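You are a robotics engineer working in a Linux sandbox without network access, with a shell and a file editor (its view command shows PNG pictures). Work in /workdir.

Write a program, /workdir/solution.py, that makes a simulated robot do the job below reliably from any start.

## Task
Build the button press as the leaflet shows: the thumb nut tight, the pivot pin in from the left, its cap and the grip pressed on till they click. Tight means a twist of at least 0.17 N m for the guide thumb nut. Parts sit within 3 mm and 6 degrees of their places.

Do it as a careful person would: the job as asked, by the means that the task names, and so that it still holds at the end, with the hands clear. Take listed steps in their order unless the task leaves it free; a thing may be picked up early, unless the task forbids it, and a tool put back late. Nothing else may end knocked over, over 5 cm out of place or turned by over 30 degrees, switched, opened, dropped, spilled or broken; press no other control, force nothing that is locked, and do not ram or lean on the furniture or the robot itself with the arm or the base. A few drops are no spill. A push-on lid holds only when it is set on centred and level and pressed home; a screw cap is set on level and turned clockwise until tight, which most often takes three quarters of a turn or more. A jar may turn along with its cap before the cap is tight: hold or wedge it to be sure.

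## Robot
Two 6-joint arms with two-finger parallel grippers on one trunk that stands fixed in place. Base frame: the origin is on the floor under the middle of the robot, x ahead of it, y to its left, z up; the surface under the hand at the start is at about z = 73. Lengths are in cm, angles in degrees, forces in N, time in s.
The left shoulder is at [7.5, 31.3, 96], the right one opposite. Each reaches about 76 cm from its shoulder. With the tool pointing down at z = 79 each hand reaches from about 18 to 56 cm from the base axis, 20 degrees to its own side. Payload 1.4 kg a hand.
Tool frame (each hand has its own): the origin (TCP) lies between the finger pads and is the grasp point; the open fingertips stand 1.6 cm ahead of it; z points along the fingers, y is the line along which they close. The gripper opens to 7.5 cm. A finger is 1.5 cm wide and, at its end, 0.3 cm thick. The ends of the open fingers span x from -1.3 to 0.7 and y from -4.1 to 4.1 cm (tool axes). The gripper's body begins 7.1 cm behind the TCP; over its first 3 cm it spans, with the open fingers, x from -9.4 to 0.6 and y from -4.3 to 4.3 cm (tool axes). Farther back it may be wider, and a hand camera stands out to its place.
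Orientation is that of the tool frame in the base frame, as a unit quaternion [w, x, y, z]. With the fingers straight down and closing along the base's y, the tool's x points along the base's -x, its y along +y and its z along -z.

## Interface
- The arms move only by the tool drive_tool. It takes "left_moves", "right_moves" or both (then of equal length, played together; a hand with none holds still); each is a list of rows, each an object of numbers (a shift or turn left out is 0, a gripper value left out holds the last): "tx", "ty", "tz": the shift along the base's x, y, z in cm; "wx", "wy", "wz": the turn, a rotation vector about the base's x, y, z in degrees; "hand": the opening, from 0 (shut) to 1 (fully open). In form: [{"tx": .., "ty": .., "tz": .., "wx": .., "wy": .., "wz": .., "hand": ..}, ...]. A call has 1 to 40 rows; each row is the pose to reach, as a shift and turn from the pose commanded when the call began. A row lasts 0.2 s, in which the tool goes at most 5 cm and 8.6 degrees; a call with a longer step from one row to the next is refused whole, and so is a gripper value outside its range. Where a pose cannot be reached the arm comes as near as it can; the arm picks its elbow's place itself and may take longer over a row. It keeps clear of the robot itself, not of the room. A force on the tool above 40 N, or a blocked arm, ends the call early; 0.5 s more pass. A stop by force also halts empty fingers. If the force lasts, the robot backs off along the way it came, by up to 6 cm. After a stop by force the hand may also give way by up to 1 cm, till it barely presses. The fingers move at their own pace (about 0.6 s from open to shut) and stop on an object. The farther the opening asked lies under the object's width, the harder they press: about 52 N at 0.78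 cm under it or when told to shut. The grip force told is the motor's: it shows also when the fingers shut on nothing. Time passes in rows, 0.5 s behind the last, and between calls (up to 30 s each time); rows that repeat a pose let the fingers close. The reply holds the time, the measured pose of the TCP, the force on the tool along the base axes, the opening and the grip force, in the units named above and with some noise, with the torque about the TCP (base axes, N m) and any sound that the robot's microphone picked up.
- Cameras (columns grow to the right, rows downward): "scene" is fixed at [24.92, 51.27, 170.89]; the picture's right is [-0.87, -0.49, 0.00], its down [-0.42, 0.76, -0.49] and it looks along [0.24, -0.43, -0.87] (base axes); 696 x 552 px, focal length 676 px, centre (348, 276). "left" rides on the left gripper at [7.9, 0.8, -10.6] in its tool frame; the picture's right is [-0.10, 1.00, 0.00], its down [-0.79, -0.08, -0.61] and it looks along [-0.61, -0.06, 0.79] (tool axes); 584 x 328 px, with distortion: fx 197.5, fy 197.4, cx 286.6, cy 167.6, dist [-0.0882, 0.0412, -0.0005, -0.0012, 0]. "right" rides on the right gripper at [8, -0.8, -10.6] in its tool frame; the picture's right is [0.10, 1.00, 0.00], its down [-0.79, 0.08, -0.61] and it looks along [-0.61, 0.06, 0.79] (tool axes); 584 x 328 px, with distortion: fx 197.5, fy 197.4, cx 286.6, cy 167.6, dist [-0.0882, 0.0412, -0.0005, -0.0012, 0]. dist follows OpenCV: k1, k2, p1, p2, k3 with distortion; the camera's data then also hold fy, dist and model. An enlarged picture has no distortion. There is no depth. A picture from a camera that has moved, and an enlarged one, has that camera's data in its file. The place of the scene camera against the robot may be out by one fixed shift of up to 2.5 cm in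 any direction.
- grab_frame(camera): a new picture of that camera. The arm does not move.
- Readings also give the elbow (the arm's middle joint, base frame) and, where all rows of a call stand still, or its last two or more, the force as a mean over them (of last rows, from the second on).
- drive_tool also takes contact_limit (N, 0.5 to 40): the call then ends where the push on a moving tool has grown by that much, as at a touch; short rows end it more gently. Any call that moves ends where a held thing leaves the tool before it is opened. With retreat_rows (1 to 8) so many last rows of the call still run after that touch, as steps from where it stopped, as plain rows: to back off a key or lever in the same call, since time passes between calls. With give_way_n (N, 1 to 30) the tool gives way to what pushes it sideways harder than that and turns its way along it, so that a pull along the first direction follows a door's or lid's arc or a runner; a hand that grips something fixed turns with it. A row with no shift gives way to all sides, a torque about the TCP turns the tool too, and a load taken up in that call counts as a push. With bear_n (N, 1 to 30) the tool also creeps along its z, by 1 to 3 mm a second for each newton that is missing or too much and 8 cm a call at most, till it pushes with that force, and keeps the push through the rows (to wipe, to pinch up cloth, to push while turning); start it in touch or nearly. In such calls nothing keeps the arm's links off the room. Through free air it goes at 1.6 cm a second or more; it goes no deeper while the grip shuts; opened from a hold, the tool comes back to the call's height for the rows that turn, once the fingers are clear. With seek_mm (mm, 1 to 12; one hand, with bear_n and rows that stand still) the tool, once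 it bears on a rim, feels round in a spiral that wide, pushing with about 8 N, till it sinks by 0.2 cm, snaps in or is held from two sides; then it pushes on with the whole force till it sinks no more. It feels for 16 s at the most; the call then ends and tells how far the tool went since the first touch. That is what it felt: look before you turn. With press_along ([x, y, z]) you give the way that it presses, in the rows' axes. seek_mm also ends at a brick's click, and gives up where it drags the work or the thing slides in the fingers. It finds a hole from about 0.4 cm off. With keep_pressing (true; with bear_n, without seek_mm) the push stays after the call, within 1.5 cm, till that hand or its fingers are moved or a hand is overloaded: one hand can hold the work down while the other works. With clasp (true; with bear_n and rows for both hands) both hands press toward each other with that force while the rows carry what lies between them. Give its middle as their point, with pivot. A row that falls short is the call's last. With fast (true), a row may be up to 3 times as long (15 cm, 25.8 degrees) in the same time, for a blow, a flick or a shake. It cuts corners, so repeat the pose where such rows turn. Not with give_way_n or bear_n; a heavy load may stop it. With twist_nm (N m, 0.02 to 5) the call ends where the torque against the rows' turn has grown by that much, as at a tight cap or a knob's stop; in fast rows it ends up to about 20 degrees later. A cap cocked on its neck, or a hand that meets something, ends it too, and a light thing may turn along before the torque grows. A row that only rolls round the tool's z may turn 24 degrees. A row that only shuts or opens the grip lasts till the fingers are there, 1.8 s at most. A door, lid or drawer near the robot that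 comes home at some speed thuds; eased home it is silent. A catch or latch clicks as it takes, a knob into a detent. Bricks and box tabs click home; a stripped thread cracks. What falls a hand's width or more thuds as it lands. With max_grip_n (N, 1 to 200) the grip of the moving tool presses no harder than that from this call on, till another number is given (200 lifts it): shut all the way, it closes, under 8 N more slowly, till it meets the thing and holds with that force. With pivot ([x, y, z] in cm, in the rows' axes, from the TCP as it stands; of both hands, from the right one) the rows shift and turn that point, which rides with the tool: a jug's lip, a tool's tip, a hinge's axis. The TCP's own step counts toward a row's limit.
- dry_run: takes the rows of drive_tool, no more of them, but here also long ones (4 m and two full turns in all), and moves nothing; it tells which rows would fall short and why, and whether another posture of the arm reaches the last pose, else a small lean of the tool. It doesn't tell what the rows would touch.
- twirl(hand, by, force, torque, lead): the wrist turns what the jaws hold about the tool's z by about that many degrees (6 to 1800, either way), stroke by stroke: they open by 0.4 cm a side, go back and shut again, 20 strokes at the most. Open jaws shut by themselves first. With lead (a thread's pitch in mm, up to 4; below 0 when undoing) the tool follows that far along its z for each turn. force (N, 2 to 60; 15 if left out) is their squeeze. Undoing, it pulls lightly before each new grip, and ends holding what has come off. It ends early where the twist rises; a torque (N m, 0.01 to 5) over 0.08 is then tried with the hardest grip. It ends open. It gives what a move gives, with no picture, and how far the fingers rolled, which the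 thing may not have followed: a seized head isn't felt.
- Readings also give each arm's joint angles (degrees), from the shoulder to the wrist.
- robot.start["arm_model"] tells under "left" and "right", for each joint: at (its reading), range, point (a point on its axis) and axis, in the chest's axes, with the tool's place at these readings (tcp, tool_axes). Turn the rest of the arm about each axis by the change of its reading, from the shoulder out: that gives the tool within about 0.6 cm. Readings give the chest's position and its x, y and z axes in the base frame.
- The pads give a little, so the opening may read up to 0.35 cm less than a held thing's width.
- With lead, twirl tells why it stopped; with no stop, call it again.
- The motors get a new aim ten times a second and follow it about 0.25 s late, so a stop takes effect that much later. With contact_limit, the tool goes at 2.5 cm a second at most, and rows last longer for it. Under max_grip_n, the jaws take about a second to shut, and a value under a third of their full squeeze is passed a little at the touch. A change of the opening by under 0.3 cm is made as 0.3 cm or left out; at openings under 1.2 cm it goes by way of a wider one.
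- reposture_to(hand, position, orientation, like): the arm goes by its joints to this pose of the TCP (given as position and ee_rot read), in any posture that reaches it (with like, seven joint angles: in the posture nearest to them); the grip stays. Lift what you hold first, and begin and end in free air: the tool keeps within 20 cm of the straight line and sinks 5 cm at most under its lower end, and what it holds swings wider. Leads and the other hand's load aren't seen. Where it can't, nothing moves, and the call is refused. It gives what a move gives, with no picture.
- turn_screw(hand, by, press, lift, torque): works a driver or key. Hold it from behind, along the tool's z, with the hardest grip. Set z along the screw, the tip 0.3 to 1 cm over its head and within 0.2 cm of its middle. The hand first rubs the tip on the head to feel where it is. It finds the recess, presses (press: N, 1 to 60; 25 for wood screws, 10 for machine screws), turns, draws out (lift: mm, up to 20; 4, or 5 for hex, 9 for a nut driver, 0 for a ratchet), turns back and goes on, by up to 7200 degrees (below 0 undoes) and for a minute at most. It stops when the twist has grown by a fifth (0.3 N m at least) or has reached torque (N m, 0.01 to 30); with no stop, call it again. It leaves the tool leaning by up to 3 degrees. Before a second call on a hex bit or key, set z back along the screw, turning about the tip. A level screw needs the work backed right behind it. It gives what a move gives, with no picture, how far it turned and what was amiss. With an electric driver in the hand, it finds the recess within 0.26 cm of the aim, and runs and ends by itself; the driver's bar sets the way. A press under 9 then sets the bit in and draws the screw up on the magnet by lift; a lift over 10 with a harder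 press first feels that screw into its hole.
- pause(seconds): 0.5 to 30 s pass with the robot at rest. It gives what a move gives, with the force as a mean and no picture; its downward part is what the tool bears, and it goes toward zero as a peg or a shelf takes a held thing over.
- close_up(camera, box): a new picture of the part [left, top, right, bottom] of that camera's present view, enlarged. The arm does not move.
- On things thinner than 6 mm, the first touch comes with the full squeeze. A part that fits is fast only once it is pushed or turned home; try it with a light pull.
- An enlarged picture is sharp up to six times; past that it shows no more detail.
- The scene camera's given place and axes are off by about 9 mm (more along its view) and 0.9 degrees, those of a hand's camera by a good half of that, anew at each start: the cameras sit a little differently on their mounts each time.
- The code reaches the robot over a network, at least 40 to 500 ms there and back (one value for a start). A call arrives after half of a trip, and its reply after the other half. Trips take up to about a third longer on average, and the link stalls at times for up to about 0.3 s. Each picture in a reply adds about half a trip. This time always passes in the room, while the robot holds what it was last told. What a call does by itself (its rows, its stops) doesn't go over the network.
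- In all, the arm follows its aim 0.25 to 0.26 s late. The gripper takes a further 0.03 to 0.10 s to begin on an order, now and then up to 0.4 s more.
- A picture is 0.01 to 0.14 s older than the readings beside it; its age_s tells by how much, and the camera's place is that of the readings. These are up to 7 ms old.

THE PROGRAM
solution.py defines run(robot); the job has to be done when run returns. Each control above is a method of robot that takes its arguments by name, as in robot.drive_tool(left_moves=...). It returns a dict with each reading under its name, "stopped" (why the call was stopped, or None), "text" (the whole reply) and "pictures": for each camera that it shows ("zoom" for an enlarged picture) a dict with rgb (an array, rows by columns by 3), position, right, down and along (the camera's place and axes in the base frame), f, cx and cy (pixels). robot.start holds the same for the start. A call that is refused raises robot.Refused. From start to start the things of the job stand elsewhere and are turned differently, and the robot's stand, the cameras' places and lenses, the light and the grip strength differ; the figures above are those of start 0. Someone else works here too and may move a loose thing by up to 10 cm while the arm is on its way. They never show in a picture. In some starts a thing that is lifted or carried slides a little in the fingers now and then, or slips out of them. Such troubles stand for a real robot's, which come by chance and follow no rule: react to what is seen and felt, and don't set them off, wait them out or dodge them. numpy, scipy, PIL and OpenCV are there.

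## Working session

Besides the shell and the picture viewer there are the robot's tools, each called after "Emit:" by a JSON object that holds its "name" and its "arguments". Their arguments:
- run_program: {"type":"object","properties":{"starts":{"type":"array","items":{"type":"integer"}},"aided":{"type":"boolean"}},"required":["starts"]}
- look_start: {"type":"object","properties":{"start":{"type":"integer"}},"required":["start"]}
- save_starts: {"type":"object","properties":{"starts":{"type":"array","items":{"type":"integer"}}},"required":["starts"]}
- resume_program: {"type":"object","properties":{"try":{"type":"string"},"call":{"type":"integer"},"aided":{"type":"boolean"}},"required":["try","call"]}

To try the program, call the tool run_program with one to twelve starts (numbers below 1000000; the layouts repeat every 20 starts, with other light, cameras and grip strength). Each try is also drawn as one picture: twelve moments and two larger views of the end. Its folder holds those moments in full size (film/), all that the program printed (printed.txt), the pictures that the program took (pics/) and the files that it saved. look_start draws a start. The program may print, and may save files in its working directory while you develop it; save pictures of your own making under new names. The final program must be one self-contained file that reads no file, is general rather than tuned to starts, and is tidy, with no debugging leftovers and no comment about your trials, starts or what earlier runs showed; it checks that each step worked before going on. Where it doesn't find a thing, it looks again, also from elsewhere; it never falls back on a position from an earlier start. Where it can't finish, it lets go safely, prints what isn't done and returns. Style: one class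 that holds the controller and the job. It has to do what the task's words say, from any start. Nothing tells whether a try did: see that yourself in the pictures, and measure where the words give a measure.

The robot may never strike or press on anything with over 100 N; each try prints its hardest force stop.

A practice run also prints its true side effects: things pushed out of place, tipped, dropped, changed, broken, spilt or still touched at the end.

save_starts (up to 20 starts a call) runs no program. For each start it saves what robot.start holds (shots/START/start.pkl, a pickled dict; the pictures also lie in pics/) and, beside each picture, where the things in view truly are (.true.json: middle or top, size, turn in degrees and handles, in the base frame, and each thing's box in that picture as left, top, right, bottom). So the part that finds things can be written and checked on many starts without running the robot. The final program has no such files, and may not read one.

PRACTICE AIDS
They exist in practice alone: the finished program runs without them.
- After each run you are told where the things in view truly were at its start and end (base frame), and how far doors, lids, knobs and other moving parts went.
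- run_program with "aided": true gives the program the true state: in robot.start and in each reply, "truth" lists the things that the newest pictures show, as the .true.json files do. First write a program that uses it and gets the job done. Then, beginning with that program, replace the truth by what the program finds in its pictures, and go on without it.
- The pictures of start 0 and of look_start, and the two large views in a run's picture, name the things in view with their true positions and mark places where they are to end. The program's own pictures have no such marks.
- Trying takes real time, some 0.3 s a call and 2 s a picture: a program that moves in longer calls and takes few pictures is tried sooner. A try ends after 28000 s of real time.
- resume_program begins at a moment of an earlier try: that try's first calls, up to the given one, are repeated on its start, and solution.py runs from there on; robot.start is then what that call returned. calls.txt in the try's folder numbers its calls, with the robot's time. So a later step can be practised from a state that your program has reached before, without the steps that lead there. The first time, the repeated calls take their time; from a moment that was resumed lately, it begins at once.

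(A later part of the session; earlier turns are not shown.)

```bash
cd /workdir; sed -n 1,300p src/d_core.py
```

```text
# ---------------------------------------------------------------- the controller and the job

# What the pictures teach, in blocks of six numbers: each arm's joint offsets, backlash, passing play,
# camera mount and the place of its load, then the scene camera's place and the frame's place.
BLOCKS = {name: slice(6 * i, 6 * i + 6) for i, name in enumerate(
    [f'{hand} {kind}' for hand in SIDE for kind in ('joints', 'backlash', 'play', 'mount', 'load')] + ['scene', 'frame'])}
PLAY = .13
LOOSE = trust_of(1.5, 1.5, 1.5, 4, 4, 4)


class PressBuilder:
    def __init__(self, robot):
        self.robot = robot
        self.state = np.zeros(6 * len(BLOCKS))
        arm = [1, 1, 1, 2.5, 2.5, 3] + [.1] * 6 + [PLAY] * 6 + [.4, .4, .4, .5, .5, .5] + [0] * 6
        self.spread = np.diag(np.array(arm * 2 + [1.5, 1.5, 2, 1, 1, 1] + [5, 5, .2, .1, .1, 10]) ** 2)
        self.read, self.gap, self.reply, self.heard = {}, {}, None, ''
        self.flank = {hand: np.zeros(6) for hand in SIDE}
        self.note(robot.start)
        self.aim = {hand: forward(hand, q) for hand, q in self.read.items()}
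        self.lag = {hand: np.array([[-.45, -.9, -.6, -.5, -.55, -.3], [.45, .7, .5, .6, .55, .3]]) for hand in SIDE}
        self.lens = robot.start['pictures']
        self.mounts = {hand: inverse(self.aim[hand]) @ self.told_camera(self.lens[hand]) for hand in SIDE}
        self.white = {name: np.median(lens['rgb'], (0, 1)) for name, lens in self.lens.items()}
        self.frame_anchor, self.front = None, 0.
        self.loose, self.last_seen = {}, {}
        self.seated, self.fast, self.faint = {}, set(), set()
        self.held = {}
        self.fixtures, self.unsure, self.refuted = [], [], []
        self.random = np.random.default_rng(0)

    # ------------------------------------------------------------ readings and estimates

    def note(self, reply):
        """Takes in the readings of a reply."""
        self.reply = reply
        self.heard += ''.join(line for line in reply.get('text', '').splitlines() if line.startswith('heard'))
        for hand in SIDE:
            if hand + '_position' in reply:
                R = Rotation.from_quat(np.roll(reply[hand + '_ee_rot'], -1)).as_matrix()
                self.note_pose(hand, pose(R, reply[hand + '_position']))
                self.gap[hand] = reply[hand + '_finger_gap']
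        return reply

    def note_pose(self, hand, T):
        q = joints_for(hand, T)[0]
        kept = np.exp(-np.maximum(np.abs(q - self.read.get(hand, q)) - .08, 0) / 3)
        play = BLOCKS[hand + ' play']
        self.state[play] *= kept
        self.spread[play] *= kept[:, None]
        self.spread[:, play] *= kept
        self.spread[play, play] += np.diag(PLAY ** 2 * (1 - kept ** 2))
        self.read[hand] = q

    @staticmethod
    def told_camera(picture):
        axes = np.array([picture['right'], picture['down'], picture['along']]).T
        return pose(Rotation.from_matrix(axes).as_matrix(), picture['position'])

    def note_flanks(self, hand):
        """Works out on which side of its backlash each joint's torque holds it."""
        q = self.read[hand]
        lead = joints_for(hand, self.aim[hand])[0] - q - self.lag[hand].mean(0)
        torque = STIFFNESS * np.radians(lead + give(hand, q, (-3.8, 0, -10), 7.5 * Z)) + [0, 5, 4, 0, 0, 0]
        self.flank[hand] = np.tanh(torque / .25)

    def offsets(self, hand):
        return self.state[BLOCKS[hand + ' joints']]

    def joints(self, hand, state=None):
        """The true joint angles."""
        state = self.state if state is None else state
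        offsets, backlash, play = (state[..., BLOCKS[f'{hand} {kind}']] for kind in ('joints', 'backlash', 'play'))
        return self.read[hand] + offsets + play - (.2 + backlash) * self.flank[hand]

    def lead(self, hand):
        """By how much each joint's aim leads it."""
        return joints_for(hand, self.aim[hand])[0] + self.offsets(hand) - self.joints(hand)

    def tool(self, hand):
        return forward(hand, self.joints(hand))

    def mount(self, hand, state=None):
        return nudge(self.mounts[hand], (self.state if state is None else state)[..., BLOCKS[hand + ' mount']])

    def camera(self, name, state=None):
        state = self.state if state is None else state
        if name == 'scene':
            return nudge(self.told_camera(self.lens[name]), state[..., BLOCKS[name]])
        return forward(name, self.joints(name, state)) @ self.mount(name, state)

    def frame(self, state=None):
        return nudge(self.frame_anchor, (self.state if state is None else state)[..., BLOCKS['frame']])

    def level(self):
        """The table's height."""
        return TABLE if self.frame_anchor is None else self.frame()[2, 3]

    def unsettle_frame(self, cm, degrees, guess=None):
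        """Allows for the frame having slid or turned on the table."""
        block = BLOCKS['frame']
        if guess is not None:
            slid = between(self.frame(), guess)
            self.frame_anchor = self.frame() @ pose(turn(2, slid[5]), [slid[0], slid[1], 0])
            self.state[block] = 0
        self.spread[block, block] += np.diag([cm, cm, 0, 0, 0, degrees]) ** 2

    def learn(self, predict, seen, information, floor):
        """Kalman update from a pose seen by a camera; a pose that is too surprising is refused."""
        noise = np.linalg.inv(information + .01 * LOOSE) + floor
        state, steps = self.state.copy(), .01 * np.r_[np.zeros((1, len(self.state))), np.eye(len(self.state))]
        for _ in range(3):
            errors = between(seen, predict(state + steps))
            J = (errors[1:] - errors[0]).T / .01
            surprise = J @ (state - self.state) - errors[0]
            weight = np.linalg.inv(J @ self.spread @ J.T + noise)
            gain = self.spread @ J.T @ weight
            state = self.state + gain @ surprise
        if surprise @ weight @ surprise > 45:
            return False
        rest = np.eye(len(state)) - gain @ J
        self.state, self.spread = state, rest @ self.spread @ rest.T + gain @ noise @ gain.T
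        return True

    def load(self, hand, state=None):
        """The pose of the part in a hand."""
        state = self.state if state is None else state
        return nudge(self.camera(hand, state) @ self.held[hand][1], state[..., BLOCKS[hand + ' load']])

    def in_hand(self, hand):
        """The held part's pose in tool axes."""
        return inverse(self.tool(hand)) @ self.load(hand)

    def slip(self, hand, cm, degrees):
        """Covariance of a slip of the held part between the fingers."""
        pinch, lever = np.array(PARTS[self.held[hand][0]].hold) + .7 * Z, np.eye(6)
        lever[:3, 3:] = np.radians(np.cross(pinch, np.eye(3))).T
        J = lever @ np.kron(np.eye(2), self.in_hand(hand)[:3, :3].T) * [cm, .25 * cm, cm, .35 * degrees, degrees, .35 * degrees]
        return J @ J.T

    def unsettle_load(self, hand, cm, degrees):
        block = BLOCKS[hand + ' load']
        self.spread[block, block] += self.slip(hand, cm, degrees)

    def note_load(self, hand, name, T):
        """Starts the estimate of a part that the fingers have closed on at T."""
        block, P = BLOCKS[hand + ' load'], inverse(self.tool(hand)) @ T
        self.held[hand] = name, inverse(self.mount(hand)) @ shift(-apply(P, PARTS[name].hold) * Y) @ P
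        self.state[block] = self.spread[block] = self.spread[:, block] = 0
        self.unsettle_load(hand, .2, 1.5)

    def place_of(self, name):
        """Where a part is now."""
        for hand, (held, _) in self.held.items():
            if held == name:
                return self.load(hand)
        return self.frame() @ self.seated[name] if name in self.seated else self.loose[name]

    # ------------------------------------------------------------ pictures

    def look(self, name, point=None, radius=0.):
        """A view of that camera, enlarged so that it shows about radius cm around the point."""
        lens = self.lens[name]
        size = np.array(lens['rgb'].shape[1::-1])
        middle = half = size / 2
        if point is not None:
            seen = apply(inverse(self.camera(name)), point)
            seen[2] = max(seen[2], 3.)
            ray = seen[:2] / seen[2]
            k1, k2 = lens.get('dist', (0, 0))[:2]
            squared = min(ray @ ray, 2.)
            half = size / 2 * np.clip(2 * lens['f'] * radius / seen[2] / size[1], 1 / 6, 1)
            middle = [lens['cx'], lens['cy']] + lens['f'] * ray * (1 + k1 * squared + k2 * squared ** 2)
            middle = np.clip(middle, half, size - half)
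        box = [int(round(edge)) for edge in np.r_[middle - half, middle + half]]
        picture = self.note(self.robot.close_up(camera=name, box=box))['pictures']['zoom']
        if name in SIDE:
            self.note_pose(name, self.told_camera(picture) @ inverse(self.mounts[name]))
        view = dict(make_view(picture, self.camera(name)), name=name)
        if point is None:
            table = WORK_AREA[in_view(view, WORK_AREA)]
            if len(table) > 100:
                self.white[name] = np.median(view['rgb'][tuple(project(view, table).astype(int).T[::-1])], 0)
        return dict(view, white=self.white[name])

    def cover(self, camera, without=()):
        """What may hide things from a camera."""
        hands = [] if 'arms' in without else SIDE
        shapes = [moved(self.tool(hand), finger_shape(self.gap[hand])) for hand in hands]
        shapes += [shadow_of(self.arm_boxes(hand)[1:]) for hand in hands if hand != camera]
        known = [*self.seated, *self.loose, *(name for name, _ in self.held.values())]
        shapes += [moved(self.place_of(name), PARTS[name].shape) for name in known if name not in without]
        if 'frame' not in without and self.frame_anchor is not None:
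            shapes.append(moved(self.frame(), FRAME_SHAPE))
        return join(*shapes)

    def covered(self, view, *without):
        return dict(view, camera=self.camera(view['name']), cover=self.cover(view['name'], without))

    def see_frame(self, view, reach=0.):
        """Corrects the estimates from the frame's edges in a view; reach is how far off they may be."""
        name, T, view = view['name'], self.frame(), self.covered(view, 'frame')
        match = fit(FRAME_SHAPE, T, view, LOOSE, (7, 4, 2, 1))
        if reach or match.score < .4:
            eye = view['camera']
            rolled = [eye @ pose(turn(2, a)) @ inverse(eye) @ T for a in (0, -2.5, 2.5, -5, 5)]
            found = search(FRAME_SHAPE, rolled, view, max(reach, 1.2), LOOSE, (0, 3, 14), cell=3, tries=5)
            match = max(match, found, key=lambda m: m.score)
        if match.score < .36 or match.count < 60:
            return False
        measured = inverse(view['camera']) @ match.pose
        for _ in range(2):
            if self.learn(lambda state: inverse(self.camera(name, state)) @ self.frame(state), measured,
                          match.information, np.diag([.01, .01, .01, .03, .03, .03]) ** 2):
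                return True
            if match.score < .45:
                break
            self.unsettle_frame(.7, 3)
        return False

    def see_fingers(self, hand):
        """Corrects the hand camera's mount from a view of the fingers."""
        view = self.look(hand, apply(self.tool(hand), (0, 0, -.5)), 3.6)
        guesses = [shift(view['camera'][:3, 2] * depth) @ self.tool(hand) for depth in (0, -.6, .6)]
        match = search(finger_edges(self.gap[hand]), guesses, view, 1.2, trust_of(.5, .5, .5, .6, .6, .6), (0, 0, 0), cell=4)
        return match.score > .6 and self.learn(lambda state: inverse(self.mount(hand, state)), inverse(view['camera']) @ match.pose,
                                                match.information, np.diag([.03, .02, .03, .15, .15, .15]) ** 2)

    # ------------------------------------------------------------ free room

    def arm_boxes(self, hand, q=None):
        q = self.joints(hand) if q is None else q
        T, shoulder, elbow, cuff, wrist = chain(hand, q)
        side, wide = SIDE[hand], self.gap[hand] / 2
        boxes = [box_of((-2.5, .7), (-wide - .8, wide + .8), (-1.4, 1.6)), box_of((-6, .7), (-wide - 2, wide + 2), (-4, -1.4)),
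                 box_of((-9.4, .7), (-max(4.3, wide + 3.3), max(4.3, wide + 3.3)), (-10.1, -4)), post(3.4, (-21, -10), -4.4),
                 box_of((7.3, 10.1), (.8 * side - 1.4, .8 * side + 1.4), (-13.1, -10.3)), box_of((-1, 8), (-1, 1), (-13, -11.8))]
        motor = arm_balls(hand, q)[-1]
        return boxes_at(T, boxes) + [bar(shoulder, elbow, 4.3), bar(elbow, cuff, 4.3), bar(cuff, wrist, 3.6), bar(wrist, motor, 3.3)]

    def obstacles(self, hand, without=()):
        """Boxes around all that this hand must not touch."""
        boxes = [box_of((0, 120), (-120, 120), (50, self.level())), *TRUNK, *self.fixtures]
        if 'frame' not in without and self.frame_anchor is not None:
            boxes += boxes_at(self.frame(), FRAME_BOXES)
        if 'arm' not in without:
            boxes += self.arm_boxes(OTHER[hand])
        for name in [*self.seated, *self.loose]:
            if name not in without:
                boxes += boxes_at(self.place_of(name), PARTS[name].boxes)
        return boxes

    def unknown(self):
        """The room that things not yet found may take."""
        return [box_of((0, 120), (-120, 120), (50, self.level() + TALLEST))] if self.missing() else []

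    def load_balls(self, hand):
        """Balls along the part that a hand holds."""
        if hand not in self.held:
            return np.zeros((0, 5))
        rows = []
        for box in boxes_at(self.in_hand(hand), PARTS[self.held[hand][0]].boxes):
            radius = box.half.min()
            spans = [np.linspace(radius - half, half - radius, 1 + int(2 * half / max(radius, 1)) * (half > radius)) for half in box.half]
            rows += [(*p, radius, .3) for p in apply(box.pose, np.stack(np.meshgrid(*spans), -1).reshape(-1, 3))]
        return np.array(rows)

    def room(self, hand, q, gap, boxes, loaded=False):
        """Spare room at joint angles: as a share of what is ample for close work, and in cm."""
        balls = hand_balls(hand, gap)
        if loaded:
            balls = np.r_[balls, self.load_balls(hand)]
        links = arm_balls(hand, q)
        points = apply(forward(hand, q), balls[:, :3])
        spare = distance(np.concatenate([points, links], -2), boxes) - np.r_[balls[:, 3], [LINK_RADIUS] * links.shape[-2]]
        share = (spare / np.r_[balls[:, 4], [1.5] * links.shape[-2]]).min(-1)
        camera = points[..., len(hand_balls(hand, gap)) - 1, None, :]
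        own = np.linalg.norm(links[..., :6, :] - camera, axis=-1).min(-1) - 6
        return np.minimum(share, own), np.minimum(spare.min(-1), 3 * own)

    def spare_angle(self, hand, q):
        q = q - self.offsets(hand)
        return np.minimum(np.minimum(q - LOWEST, HIGHEST - q).min(-1), (q[..., 2] - ELBOW_BEND - 18) / 2)

    def reach(self, hand, T):
        """Joint angles for true tool poses, and the degrees that are spare."""
        q, spare = joints_for(hand, T)
        return q, np.where(spare < -10, spare, self.spare_angle(hand, q))

    def way_out(self, hand, q, gap, boxes):
        """A short straight way from close work to free air."""
        T = forward(hand, q)
        share, cm = self.room(hand, q, gap, boxes, True)
        if cm > 2:
            return q[None]
        back = -T[:3, 2]
        flat = unit(back * [1, 1, 0])
        ways = unit([back, Z, back + Z, flat + .3 * Z, flat, back + .6 * T[:3, 0], back - .6 * T[:3, 0], -X + .3 * Z, -X + Z])
        qs, spare = self.reach(hand, shift(ways[:, None] * np.arange(15)[:, None]) @ T)
        shares, cms = self.room(hand, qs, gap, boxes, True)
```

```bash
cd /workdir; sed -n 301,600p src/d_core.py
```

```text
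        good = np.minimum.accumulate(np.minimum(spare - min(1, spare[0, 0]), shares - min(.1, share - .2)), 1) >= 0
        worth = np.where(good, np.minimum(cms, 2.2) + np.minimum.accumulate(np.minimum(shares, 1), 1) - .03 * np.arange(15), -99)
        way, steps = np.unravel_index(worth.argmax(), worth.shape)
        return qs[way, :steps + 1]

    def route(self, hand, start, goal, gap, boxes):
        """Corners of a way through free air between two postures, found by trees that grow from both ends."""
        ends = np.array([start, goal])
        worlds = [(world, self.room(hand, ends, gap, world, True)[1]) for world in (boxes, self.unknown()) if world]
        margin = 3.

        def advance(a, b):
            """The farthest posture on the straight way from a to b up to which there is room."""
            qs = np.linspace(a, b, 3 + int(np.abs((b - a) * SWEEP).sum() / 3.5))
            for first in range(1, len(qs), 12):
                part = qs[first:first + 12]
                gain = margin ** 2 / 120 * np.abs(part[:, None] - ends).max(2) - .25
                free = np.all([self.room(hand, part, gap, world, True)[1] > np.minimum(margin, (at_ends + gain).min(1))
                               for world, at_ends in worlds], 0)
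                if not free.all():
                    return qs[max(first + free.argmin() - 2, 0)]
            return b

        def straightened(way):
            for last in range(len(way) - 1, 0, -1):
                if last == 1 or advance(way[0], way[last]) is way[last]:
                    return way[:1] + straightened(way[last:])
            return way

        if advance(start, goal) is goal:
            return [start, goal]
        trees = [[start]], [[goal]]
        for attempt in range(700):
            margin, width = max(3 - attempt / 200, 1.2), min(12 + attempt / 4, 45)
            via = start + self.random.random() * (goal - start) + width * (self.random.normal(size=6) - [0, .5, 0, 0, 0, 0])
            via, ways = np.clip(via, np.maximum(LOWEST + 5, [-100, -90, 36, -90, -90, -120]), np.minimum(HIGHEST - 5, [100] + [180] * 5)), []
            for tree in trees[::(-1) ** attempt]:
                way = min(tree, key=lambda way: np.sum(((way[-1] - via) * SWEEP) ** 2))
                reached = advance(way[-1], via)
                if reached is not via and np.abs(reached - way[-1]).max() < 2:
                    break
                tree.append(way + [reached])
                ways.append(tree[-1])
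                via = reached
            if len(ways) == 2 and ways[0][-1] is ways[1][-1]:
                out, back = ways[::(-1) ** attempt]
                way = straightened(out + back[-2::-1])
                way = [q for a, b in zip(way, way[1:]) for q in np.linspace(a, b, 4)[:3]] + [goal]
                return straightened(straightened(way[::-1])[::-1])
        raise Trouble(f'no free way for the {hand} hand')

    # ------------------------------------------------------------ motion

    def drive(self, aims, gaps=None, **options):
        """Plays aims (for each hand, poses as the motors read them) and gaps as rows; tells whether all were played."""
        count = len(next(iter(aims.values())))
        paths, sources = {hand: [] for hand in aims}, []
        for i in range(count):
            steps = {hand: (paths[hand][-1] if i else self.aim[hand], aims[hand][i]) for hand in aims}
            sizes = np.array([np.linalg.norm(between(*step).reshape(2, 3), axis=1) for step in steps.values()])
            sources += [i] * (1 + int((sizes / [4.8, 8.3]).max()))
            for hand, step in steps.items():
                paths[hand] += list(blend(*step, sources.count(i)))
        for first in range(0, len(sources), 40):
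            moves, chunk = {}, slice(first, first + 40)
            for hand, path in paths.items():
                rows, origin = np.array(path[chunk]), self.aim[hand]
                values = np.c_[rows[:, :3, 3] - origin[:3, 3], rotvec(rows[:, :3, :3] @ origin[:3, :3].T)]
                if gaps and hand in gaps:
                    values = np.c_[values, np.clip(np.broadcast_to(gaps[hand], count)[sources[chunk]] / FULL_GAP, 0, 1)]
                moves[hand + '_moves'] = [dict(zip(('tx', 'ty', 'tz', 'wx', 'wy', 'wz', 'hand'), row)) for row in values.tolist()]
            reply = self.note(self.robot.drive_tool(**moves, **options))
            short = 'out of reach' in reply['text']
            for hand, path in paths.items():
                self.aim[hand] = forward(hand, self.read[hand]) if reply['stopped'] or short else path[chunk][-1]
                if short:
                    self.aim_here(hand, reply)
                self.note_flanks(hand)
            if reply['stopped'] or short:
                return False
        return True

    def aim_here(self, hand, reply):
        """Makes the pose that a reply tells of the commanded one."""
        try:
            self.note(self.robot.reposture_to(hand=hand, position=reply[hand + '_position'], orientation=reply[hand + '_ee_rot'],
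                                              like=reply[hand + '_joint angles']))
        except self.robot.Refused:
            self.aim[hand] = forward(hand, self.read[hand] + self.lag[hand].mean(0))

    def aims_for(self, hand, qs):
        """Joint aims that lead the joints through qs by as much as their friction holds them back."""
        at = self.joints(hand) - self.offsets(hand)
        aim = at + self.lag[hand].mean(0)
        aims, ways = [], np.zeros(6)
        for q in qs - self.offsets(hand):
            going = np.abs(q - at) > .06
            ways = np.where(going, np.sign(q - at), ways)
            at = np.where(going, q, at)
            aim = np.where(going, at + np.where(ways > 0, self.lag[hand][1], self.lag[hand][0]), aim)
            aims.append(np.clip(aim, LOWEST, HIGHEST))
        return np.array(aims), ways

    def follow(self, hand, qs, gap=None, free=True, **options):
        """Goes through joint angles, a row each; in free air it learns how far the joints lag."""
        before = self.joints(hand)
        aims, ways = self.aims_for(hand, qs)
        done = self.drive({hand: forward(hand, aims)}, None if gap is None else {hand: gap}, **options)
        if done and free:
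            lag, lead = self.lag[hand], self.lead(hand)
            for j in np.flatnonzero(ways):
                edge = int(ways[j] > 0)
                stuck = abs(self.joints(hand)[j] - before[j]) < .12 and len(qs) < 3
                change = np.clip(lead[j] - lag[edge, j], -.6, .6)
                lag[:, j] += change * np.where(np.arange(2) == edge, .5, 0 if stuck else .2)
                lag[1 - edge, j] = lag[edge, j] - ways[j] * np.clip(lag[1, j] - lag[0, j], .3, 3)
            np.clip(lag, -2.5, 2.5, lag)
        return done

    @staticmethod
    def paced(hand, corners, speed=1.):
        """Rows along a way through joint angles, starting and ending gently."""
        dense = np.vstack([np.linspace(a, b, 30) for a, b in zip(corners, corners[1:])])
        T = forward(hand, dense)
        steps = between(T[:-1], T[1:]).reshape(-1, 2, 3)
        length = np.r_[0, np.cumsum((np.linalg.norm(steps, axis=2) / [4.4, 7.6]).max(1) + 1e-9)] / speed
        count = int(np.ceil(length[-1] + 1.2))
        pace = np.minimum(np.minimum(np.arange(count) + 1, count - np.arange(count)) * .4, 1)
        marks = np.cumsum(pace) / pace.sum() * length[-1]
        return np.array([np.interp(marks, length, column) for column in dense.T]).T

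    def travel(self, hand, goal, gap=None, without=()):
        """Goes to a posture around all obstacles, and sets the fingers' gap on the way."""
        boxes = self.obstacles(hand, without)
        for _ in range(3):
            out = self.way_out(hand, self.joints(hand), self.gap[hand], boxes)
            into = self.way_out(hand, goal, self.gap[hand] if gap is None else gap, boxes)[::-1]
            corners = self.route(hand, out[-1], into[0], max(self.gap[hand], gap or 0), boxes)
            first = self.paced(hand, out, .4) if len(out) > 1 else out[:0]
            rest = np.vstack([self.paced(hand, corners)] + ([self.paced(hand, into, .3)] if len(into) > 1 else []))
            if gap is None or not len(first):
                done = self.follow(hand, np.r_[first, rest], gap)
            else:
                done = self.follow(hand, first) and self.follow(hand, rest, gap)
            if done:
                return
            self.check_load(hand)
        raise Trouble(f'the {hand} hand was stopped on its way')

    def check_load(self, hand):
        if hand in self.held and self.gap[hand] < PARTS[self.held[hand][0]].width - .7:
            name = self.held[hand][0]
            self.forget(name)
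            raise Lost(f'the {name} slipped out of the {hand} hand')

    def slide(self, hand, T, step=.8, gap=None, free=True, **options):
        """Moves the tool straight to a pose."""
        here = self.tool(hand)
        size = np.linalg.norm(between(here, T).reshape(2, 3), axis=1) / [step, 4 * step]
        return self.follow(hand, joints_for(hand, blend(here, T, 1 + int(size.max())))[0], gap, free, **options)

    def correct(self, hand, T, point, axis=None, within=.06, force=None):
        """One small step that takes a point of the tool to where the pose T has it; False if it is there already.

        Joints stick below a fifth of a degree, so only those with more to do are moved."""
        weight = np.diag([1 / within] * 3 + [1 / .9] * 3)
        if axis is not None:
            weight[:3, :3] -= .6 * np.outer(axis, axis) / within
        q, here = self.joints(hand), self.tool(hand)
        error = weight @ np.r_[apply(T, point) - apply(here, point), rotvec(T[:3, :3] @ here[:3, :3].T)]
        J, choices = weight @ jacobian(hand, q, point), []
        for pattern in range(1, 64):
            used = (pattern >> np.arange(6)) & 1 > 0
            step = np.zeros(6)
            step[used] = np.linalg.lstsq(J[:, used], error, rcond=1e-3)[0]
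            if np.abs(step[used]).min() > .17:
                choices.append((np.sum((error - J @ step) ** 2) + .13 ** 2 * np.sum(J[:, used] ** 2), step))
        if not choices or np.linalg.norm(error.reshape(2, 3), axis=1).max() < 1:
            return False
        q = q + min(choices, key=lambda choice: choice[0])[1]
        if force is None:
            self.follow(hand, q[None])
        else:
            self.push(hand, forward(hand, q), point, [force])
        return True

    def settle(self, hand, T, point=(0, 0, 0), axis=None, within=.06, tries=4):
        """Corrects the tool till a point of it is where the pose T has it; along axis it may be further off."""
        for _ in range(tries):
            if not self.correct(hand, T, point, axis, within):
                break

    def push(self, hand, T, point, forces, torque=(0, 0, 0), **options):
        """Aims at the tool poses T while a point of the tool pushes with the forces, a row each."""
        return self.drive({hand: self.pushing(hand, T, point, forces, torque)}, **options)

    def pushing(self, hand, T, point, forces, torque=(0, 0, 0)):
        qs = np.broadcast_to(joints_for(hand, T)[0], (len(forces), 6))
        leads = [give(hand, q, point, *load) for q, *load in zip(qs, forces, np.broadcast_to(torque, (len(qs), 3)))]
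        return forward(hand, np.clip(self.aims_for(hand, qs)[0] + leads, LOWEST, HIGHEST))

    def force(self, hand, point=(0, 0, 0)):
        """The force with which a point of the tool pushes, as the joints' lag tells it."""
        q, lag, (low, high) = self.read[hand], self.lead(hand), self.lag[hand]
        per_newton = np.array([give(hand, q, point, axis) for axis in np.eye(3)]).T / (high - low)[:, None]
        return np.linalg.lstsq(per_newton, (lag - (low + high) / 2) / (high - low), rcond=None)[0]

    def wrench(self, hand, point=(0, 0, 0)):
        """The force and the torque (N m) about a point of the tool that the joints' lag tells of."""
        J = jacobian(hand, self.read[hand], point)
        J[:3] = np.degrees(J[:3]) / 100
        low, high = self.lag[hand]
        lag = np.radians(self.lead(hand) - (low + high) / 2)
        scale = np.array([5, 5, 5, .6, .6, .6])
        A = (J * scale[:, None]).T / STIFFNESS[:, None] / np.radians(.5)
        return scale * np.linalg.solve(A.T @ A + np.eye(6), A.T @ lag / np.radians(.5))

    def set_gap(self, hand, gap, **options):
        self.drive({hand: self.aim[hand][None]}, {hand: gap}, **options)

    def park(self, hand):
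        """Folds an arm away to its side."""
        folded = np.array([75. * SIDE[hand], -65, 142, 20, 0, 0])
        if np.abs(self.joints(hand) - folded).max() > 8:
            self.travel(hand, folded)

    # ------------------------------------------------------------ viewpoints

    def viewpoints(self, hand, point, distances, count=400, without=()):
        """Postures in free air from which the hand's camera looks at a point."""
        draw = self.random.uniform
        R = tool_axes(heading(point - arm_base(hand)) + draw(-70, 70, count), draw(-5, 75, count), draw(-90, 90, count))
        eye = (pose(R) @ self.mount(hand))[:, :3]
        sight = unit(eye[..., 2] - .25 * eye[..., 1])
        q, spare = self.reach(hand, pose(R, point - sight * draw(*distances, (count, 1)) - eye[..., 3]))
        q = q[spare > 5]
        return q[self.room(hand, q, self.gap[hand], self.obstacles(hand, without) + self.unknown(), True)[1] > 3]

    def calibrate(self, hand, count=5):
        """Learns an arm's errors from views of its fingers and of the frame."""
        centre = apply(self.frame(), (0, 4, 13))
        choices = self.viewpoints(hand, centre, (23, 32), 900)
        choices = choices[forward(hand, choices)[:, 2, 3] > TABLE + 19]
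        taken, good, mounted = [], 0, False
        while good < count:
            if len(taken) > 2 * count or not len(choices):
                raise Trouble(f'the {hand} camera does not see the frame')
            near = np.abs(choices - self.joints(hand)).max(1)
            novel = np.min([np.linalg.norm((choices - q) * [2, 1, 1, 1, 1.3, .8], axis=1) for q in taken], 0) if taken else 0
            taken.append(choices[np.argmax(novel - .5 * near)])
            self.travel(hand, taken[-1], 5.)
            mounted = mounted or self.see_fingers(hand)
            good += self.see_frame(self.look(hand, centre, 13), 4. if good < 2 else 0.)

    def watch(self, hand, point, marks):
        """Puts the free hand where its camera sees a point and some marks near it across this hand's line of sight."""
        helper = OTHER[hand]
        solids, line = self.cover(helper, [name for name, _ in self.held.values()])['solids'], point - self.camera(hand)[:3, 3]

        def worth(q):
            eye = (forward(helper, q) @ self.mount(helper))[:3, 3]
            seen = 1 - hidden(marks, eye, solids).mean()
            return 3 * seen + np.sin(np.radians(angle(point - eye, line))) - np.linalg.norm(point - eye) / 30

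        here = apply(inverse(self.camera(helper)), point)
        if np.abs(here[:2] / here[2] + [0, .3]).max() < .4 and here[2] > 0 and worth(self.joints(helper)) > 2.9:
            return True
        choices = self.viewpoints(helper, point, (16, 27), 700)
        choices = choices[self.room(helper, choices, self.gap[helper], self.arm_boxes(hand), True)[1] > 4][:60]
        for q in sorted(choices, key=lambda q: np.abs(q - self.joints(helper)).max() / 300 - worth(q))[:1]:
            self.travel(helper, q, None if helper in self.held else 6.)
        return len(choices) > 0
```

```bash
cd /workdir; cat src/e_find.py
```

```text
    # ------------------------------------------------------------ finding things

    def overviews(self, near=None):
        """Whole views of the table: the scene camera's first, then the hands' of what has been seen the least."""
        area = WORK_AREA + Z
        unseen = np.ones(len(area)) if near is None else np.exp(-nearest(area, near) / 12)
        view = self.look('scene')
        for _ in range(8):
            yield view
            solids = self.cover(view['name'], [*self.loose, *([] if view['name'] == 'scene' else ['arms'])])['solids']
            unseen = unseen * np.where(self.open_to(view, area, solids), .03, 1)
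            solids, choices = self.cover('scene', [*self.loose, *self.seated, 'arms'])['solids'], []
            for point in self.random.choice(area, 14, p=unseen / unseen.sum()):
                hand = 'left' if point[1] > self.random.normal() * 12 else 'right'
                for q in self.viewpoints(hand, point, (28, 42), 300, ['arm'])[:6]:
                    guess = dict(self.lens_of(hand), camera=forward(hand, q) @ self.mount(hand))
                    choices.append((unseen @ self.open_to(guess, area, solids), hand, q))
            if choices:
                _, hand, q = max(choices, key=lambda choice: choice[0])
                self.clear_of(hand, q)
                self.travel(hand, q, FULL_GAP)
                view = self.look(hand)

    def lens_of(self, name):
        lens = self.lens[name]
        return dict(name=name, f=lens['f'], centre=np.array([lens['cx'], lens['cy']]), size=np.array(lens['rgb'].shape[1::-1]))

    @staticmethod
    def open_to(view, points, solids):
        """Which points a view shows well."""
        eye = view['camera'][:3, 3]
        good = in_view(view, points, 25) & (np.linalg.norm(points - eye, axis=1) < view['f'] / 4.2)
        if view['name'] in SIDE:
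            good &= project(view, points)[:, 1] < .62 * view['size'][1]
        good[good] = ~hidden(points[good], eye, solids, 1.5)
        return good

    def patches(self, view, tint, height):
        """The middles of the largest patches of a tint that a view shows, taken to be that high over the table."""
        mask = cv2.morphologyEx(np.uint8(tints(view['rgb'], view['white'])[tint]), cv2.MORPH_OPEN, np.ones((5, 5)))
        _, _, stats, middles = cv2.connectedComponentsWithStats(mask)
        points = on_level(view, middles[1 + np.argsort(-stats[1:, 4])], self.level() + height)
        return points[on_table(points)]

    def spot_frame(self, view):
        """The frame's pose as a view shows it and a closer view of it, or None."""
        view = self.covered(view, 'frame', *self.seated)
        for centre in self.patches(view, 'green', 9)[:2]:
            poses = pose(turn(2, np.arange(0, 360, 8)), centre - 9 * Z) @ shift(-1.5, -5.5, 0)
            match = search(FRAME_SHAPE, poses, view, 5, trust_of(1, 1, .1, .5, .5, 6), (0, 4, 8), True, tries=8)
            near = self.covered(self.look(view['name'], apply(match.pose, (1, 4, 10)), 18), 'frame', *self.seated)
            match = search(FRAME_SHAPE, [match.pose], near, 1, trust_of(1, 1, .3, 1, 1, 4), (0, 4, 8), True, 3)
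            if match.score > LIKELY and match.count > 200:
                return match.pose, near

    def find_frame(self):
        for view in self.overviews():
            T, near = self.spot_frame(view) or (None, None)
            if T is None:
                continue
            if self.frame_anchor is None:
                self.frame_anchor = pose(turn(2, heading(T[:3, 0])), [*T[:2, 3], TABLE])
            else:
                self.unsettle_frame(2, 5, T)
            if self.see_frame(near, 2.):
                return
        raise Trouble('the frame is nowhere to be seen')

    def fixtures_in(self, view):
        """The large things beyond the work that a view shows, such as the leaflet's stand, as tall boxes."""
        xs, ys = np.arange(58., 96), np.arange(-84., 84)
        grid = np.stack([*np.meshgrid(xs, ys), np.full((len(ys), len(xs)), self.level())], -1)
        busy = cv2.remap(clutter(view, .5 * scale_of(view)), np.float32(project(view, grid)), None, cv2.INTER_LINEAR) > BUSY
        busy &= ~hidden(grid.reshape(-1, 3), view['camera'][:3, 3], self.cover(view['name'])['solids'], 2.).reshape(busy.shape)
        busy = cv2.morphologyEx(np.uint8(busy), cv2.MORPH_CLOSE, np.ones((3, 3)))
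        _, labels, stats, _ = cv2.connectedComponentsWithStats(cv2.morphologyEx(busy, cv2.MORPH_OPEN, np.ones((4, 4))))
        strips = ((stats[:, 4] > 70)[labels] & (labels > 0)).reshape(-1, 6, len(xs)).any(1)
        fronts = grey_opening(np.where(strips.any(1), xs[strips.argmax(1)], 120), 3)
        return [box_of((x - 1, 130), (y - 1.5, y + 6.5), (TABLE, TABLE + 27)) for x, y in zip(fronts, ys[::6]) if x < 120]

    def see_surroundings(self):
        """Finds the table's front edge and the large things on it."""
        view, edge = self.covered(self.look('scene')), join(wire([(0, -60, 0), (0, 45, 0)], 1.))
        lines = [fit(edge, shift(x, 0, self.level()), view, trust_of(1, .01, .01, .01, .01, 1), (3, 2, 1)) for x in range(18, 33)]
        self.front = max([18] + [line.pose[0, 3] for line in lines if line.score > .4])
        self.fixtures = self.fixtures_in(view)

    def hints(self, view, near):
        """Points at which a view shows something small that is not known yet: the plainest first, or the nearest to some points."""
        view, scale = self.covered(view, *([] if near is None else ['frame'])), scale_of(view)
        busy = clutter(view, .7 * scale)
        peaks = np.argwhere((busy == cv2.dilate(busy, np.ones((int(2.5 * scale) | 1,) * 2))) & (busy > BUSY))
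        points = on_level(view, peaks[:, ::-1], self.level() + 1)
        depth = -distance(points, self.fixtures_in(view))
        rank = -busy[tuple(peaks.T)] if near is None else nearest(points, near) / 100
        order = np.argsort((depth > 0) + rank)
        sharp = np.linalg.norm(points - view['camera'][:3, 3], axis=1) < view['f'] / 3.6
        points = points[order][(on_table(points, 0 if near is None else 6) & (depth < 4) & sharp & (points[:, 0] > self.front))[order]]
        return points[~hidden(points, view['camera'][:3, 3], view['cover']['solids'], .5)]

    def ground(self, view, point):
        """The height of what a thing rests on where a view shows the point."""
        for x, y, (_, top) in (PLATE, WOOD):
            local = apply(inverse(self.frame()), on_level(view, project(view, point), self.level() + top + 1))
            if x[0] < local[0] < x[1] and y[0] < local[1] < y[1]:
                return self.level() + top
        return self.level()

    def match_at(self, name, view, point, rests):
        """The worth and the pose of the best match of a part that rests in one of these ways where a view shows the point."""
        part, middle, fits = PARTS[name], middle_of(name), []
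        for rest in rests:
            centre = on_level(view, project(view, point), apply(rest, middle)[2])
            yaws = [0] if is_round(name, rest) else np.arange(0, 180 if name == 'block' else 360, 12 - size_of(name) // 3)
            poses = shift(centre * [1, 1, 0]) @ pose(turn(2, yaws)) @ rest
            trust = level_trust(rest, 1, .01 if len(yaws) == 1 else 8)
            match = search(part.shape, poses, view, .5 * size_of(name) + 1, trust, middle, True, 3, 3 if len(yaws) == 1 else 6)
            matches = [match] + [search(part.shape, [swung(match.pose, core_of(name).mean(0), half + a) for a in (0, -4, 4)], view,
                                        1.5, trust, middle, True) for half in (0, 180) if len(yaws) > 1 and match.score > .3]
            for match in matches:
                whole = len(outline(part.shape, match.pose, dict(view, cover=NOTHING), -999)) * (.5 if name in IN_BLOCK else .8)
                fits.append((self.worth(name, match, view) * min(1, match.count / max(whole, 1)), levelled(rest, match.pose)))
        return max(fits, key=lambda found: found[0])

    def worth(self, name, match, view):
        """A match's score, less if its colour is wrong or it sticks in the frame."""
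        tint = tint_share(view, apply(match.pose, core_of(name)), TINT.get(name, 'grey'))
        inside = distance(apply(match.pose, [box.pose[:3, 3] for box in PARTS[name].boxes] + [(0, -15, 1)] * (name == 'lever')),
                          boxes_at(self.frame(), FRAME_BOXES)).min() < 0
        return match.score * min(1, tint / .6, match.count / 40, 1 - .5 * inside)

    def identify(self, camera, points, rests, on_frame=False):
        """Looks closely at points and takes note of the things there; rests tells how each that is sought may rest."""
        eye, found = self.camera(camera)[:3, 3], []
        for point in points:
            sure = {name: T for name, (worth, T) in self.sort_out(found).items() if worth > SURE}
            if len(sure) == len(rests):
                break
            if any(hidden(point[None], eye, moved(T, PARTS[name].shape)['solids'], .6)[0] for name, T in sure.items()):
                continue
            near = self.covered(self.look(camera, point, 12 if {'lever', 'block'} & set(rests) - set(sure) else 8))
            column, row = project(near, point).astype(int)
            reach = int(3.5 * near['f'] / np.linalg.norm(point - eye))
            shown = tints(near['rgb'][max(row - reach, 0):row + reach, max(column - reach, 0):column + reach], near['white'])
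            ground = shift(0, 0, self.ground(near, point) if on_frame else self.level())
            found += [(*self.match_at(name, near, point, ground @ rests[name]), name) for name in rests
                      if shown[TINT.get(name, 'grey')].sum() > .02 * reach ** 2]
        for name, (worth, self.loose[name]) in self.sort_out(found).items():
            if name != 'block' and (on_frame or camera in SIDE or worth < .5):
                self.unsure.append(name)
                self.faint.add(name)

    def sort_out(self, found):
        """Of matches (worth, pose, name), the best likely one of each thing such that no two overlap."""
        chosen, taken = {}, [box for name, T in self.loose.items() if name != 'block' for box in boxes_at(T, PARTS[name].boxes)]
        for worth, T, name in sorted(found, key=lambda entry: -entry[0] * size_of(entry[2]) ** .15):
            refuted = any(other == name and np.linalg.norm(point - T[:3, 3]) < 1.5 for other, point in self.refuted)
            if worth > LIKELY and name not in chosen and not refuted and T[0, 3] > self.front and distance(apply(T, core_of(name)), taken).min() > .1:
                chosen[name] = worth, T
                taken += boxes_at(T, PARTS[name].boxes)
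        return chosen

    def missing(self):
        known = [*self.loose, *self.seated, *(name for name, _ in self.held.values())]
        return [name for name in PARTS if name not in known]

    def whereabouts(self, any_way):
        """Where the missing things were last seen, if they may lie in any way."""
        return [self.last_seen.get(name, WORK_AREA.mean(0)) for name in self.missing()] if any_way else None

    def seek(self, view, near=None):
        """Takes note of the missing things that a view shows: as they are laid out, or lying in any way near some points."""
        camera, eye = view['name'], view['camera'][:3, 3]
        if 'block' in self.missing():
            points = self.patches(view, 'yellow', 2)
            points = points[~hidden(points, eye, self.cover(camera)['solids'], .5)]
            self.identify(camera, points[:5], dict(block=RESTS['block'][:1]))
        standing = {name: [shift(0, 0, rise)] for name, rise in IN_BLOCK.items() if name in self.missing()}
        if standing and 'block' in self.loose:
            holes = apply(self.loose['block'], BLOCK_HOLES)
            self.identify(camera, holes[in_view(view, holes)], standing)
        rests = {name: RESTS[name][:1 if near is None else None] for name in self.missing()
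                 if name != 'block' and (near is not None or name not in IN_BLOCK)}
        if rests:
            self.identify(camera, self.hints(view, near)[:20 + 3 * len(rests)], rests, near is not None)

    def shows(self, view, name):
        """Whether a loose thing's place is open to a view."""
        points = apply(self.loose[name], core_of(name))
        points = points[points[:, 2] >= np.median(points[:, 2])]
        solids = self.cover(view['name'], [name, 'block', *IN_BLOCK])['solids']
        return (in_view(view, points, 10) & ~hidden(points, view['camera'][:3, 3], solids, .8)).mean() > .8

    def glance(self, view):
        """Checks the loose things that a view shows, and forgets those that are gone."""
        for name in [name for name in self.loose if self.shows(view, name)]:
            T = self.loose[name]
            seen = self.see_loose(name, T, self.look(view['name'], apply(T, middle_of(name)), 3 + .6 * size_of(name)), 1.5)
            if seen is not None:
                self.loose[name] = levelled(T, seen)
            elif name not in self.faint:
                self.forget(name)

    def forget(self, name):
        """Takes note that a thing is not where it was."""
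        self.last_seen[name] = apply(self.place_of(name), middle_of(name))
        self.held = {hand: load for hand, load in self.held.items() if load[0] != name}
        for places in (self.loose, self.seated):
            places.pop(name, None)

    def check_frame(self):
        """Makes sure of the frame's place, and finds it anew if it has been moved."""
        if not self.see_frame(self.look('scene', apply(self.frame(), (1, 4, 10)), 18), 1.):
            self.find_frame()

    def survey(self):
        """Makes sure of the places of the frame and of all loose things."""
        for hand in SIDE:
            self.park(hand)
        self.check_frame()
        self.glance(self.look('scene'))
        self.refuted = []
        for any_way in (False, True)[set(self.missing()) <= set(self.last_seen):]:
            for view in self.overviews(self.whereabouts(any_way)) if self.missing() else ():
                near = self.whereabouts(any_way)
                self.seek(view, near)
                while self.unsure:
                    self.inspect_loose(self.unsure.pop(), near is not None)
                if not self.missing():
                    break
        if self.missing():
            raise Trouble(f'the {self.missing()[0]} is nowhere to be seen')

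    def view_from_near(self, point, marks, without=()):
        """Puts a hand where its camera sees a point, and most marks, obliquely from near; returns the hand."""
        solids, choices = self.cover('scene', [*without, 'arms'])['solids'], []
        for hand in SIDE:
            for q in self.viewpoints(hand, point, (17, 32), 700, ['arm'])[:50]:
                eye = (forward(hand, q) @ self.mount(hand))[:3, 3]
                cost = 4 * hidden(marks, eye, solids, .4).mean() + abs(angle(eye - point, Z) - 50) / 50 + np.linalg.norm(eye - point) / 20
                choices.append((cost + np.abs(q - self.joints(hand)).max() / 200 + self.random.random() / 5, hand, q))
        if not choices:
            raise Trouble('there is no room to look from near')
        _, hand, q = min(choices, key=lambda choice: choice[0])
        self.clear_of(hand, q)
        self.travel(hand, q, FULL_GAP)
        return hand

    def inspect_loose(self, name, any_way):
        """Makes sure from near that a part is there, and which way up it lies."""
        T = self.loose[name]
        point = apply(T, middle_of(name))
        hand = self.view_from_near(point, apply(T, core_of(name))[-32:], [name, 'block'])
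        view = self.covered(self.look(hand, point, 3.5 + .6 * size_of(name)), name)
        rests = list(shift(0, 0, self.ground(view, point)) @ RESTS[name]) if any_way else []
        worth, self.loose[name] = self.match_at(name, view, point, rests + [shift(point * [-1, -1, 0]) @ T] * (not any_way or name in IN_BLOCK))
        if worth < LIKELY:
            self.refuted.append((name, T[:3, 3]))
            del self.loose[name]
```

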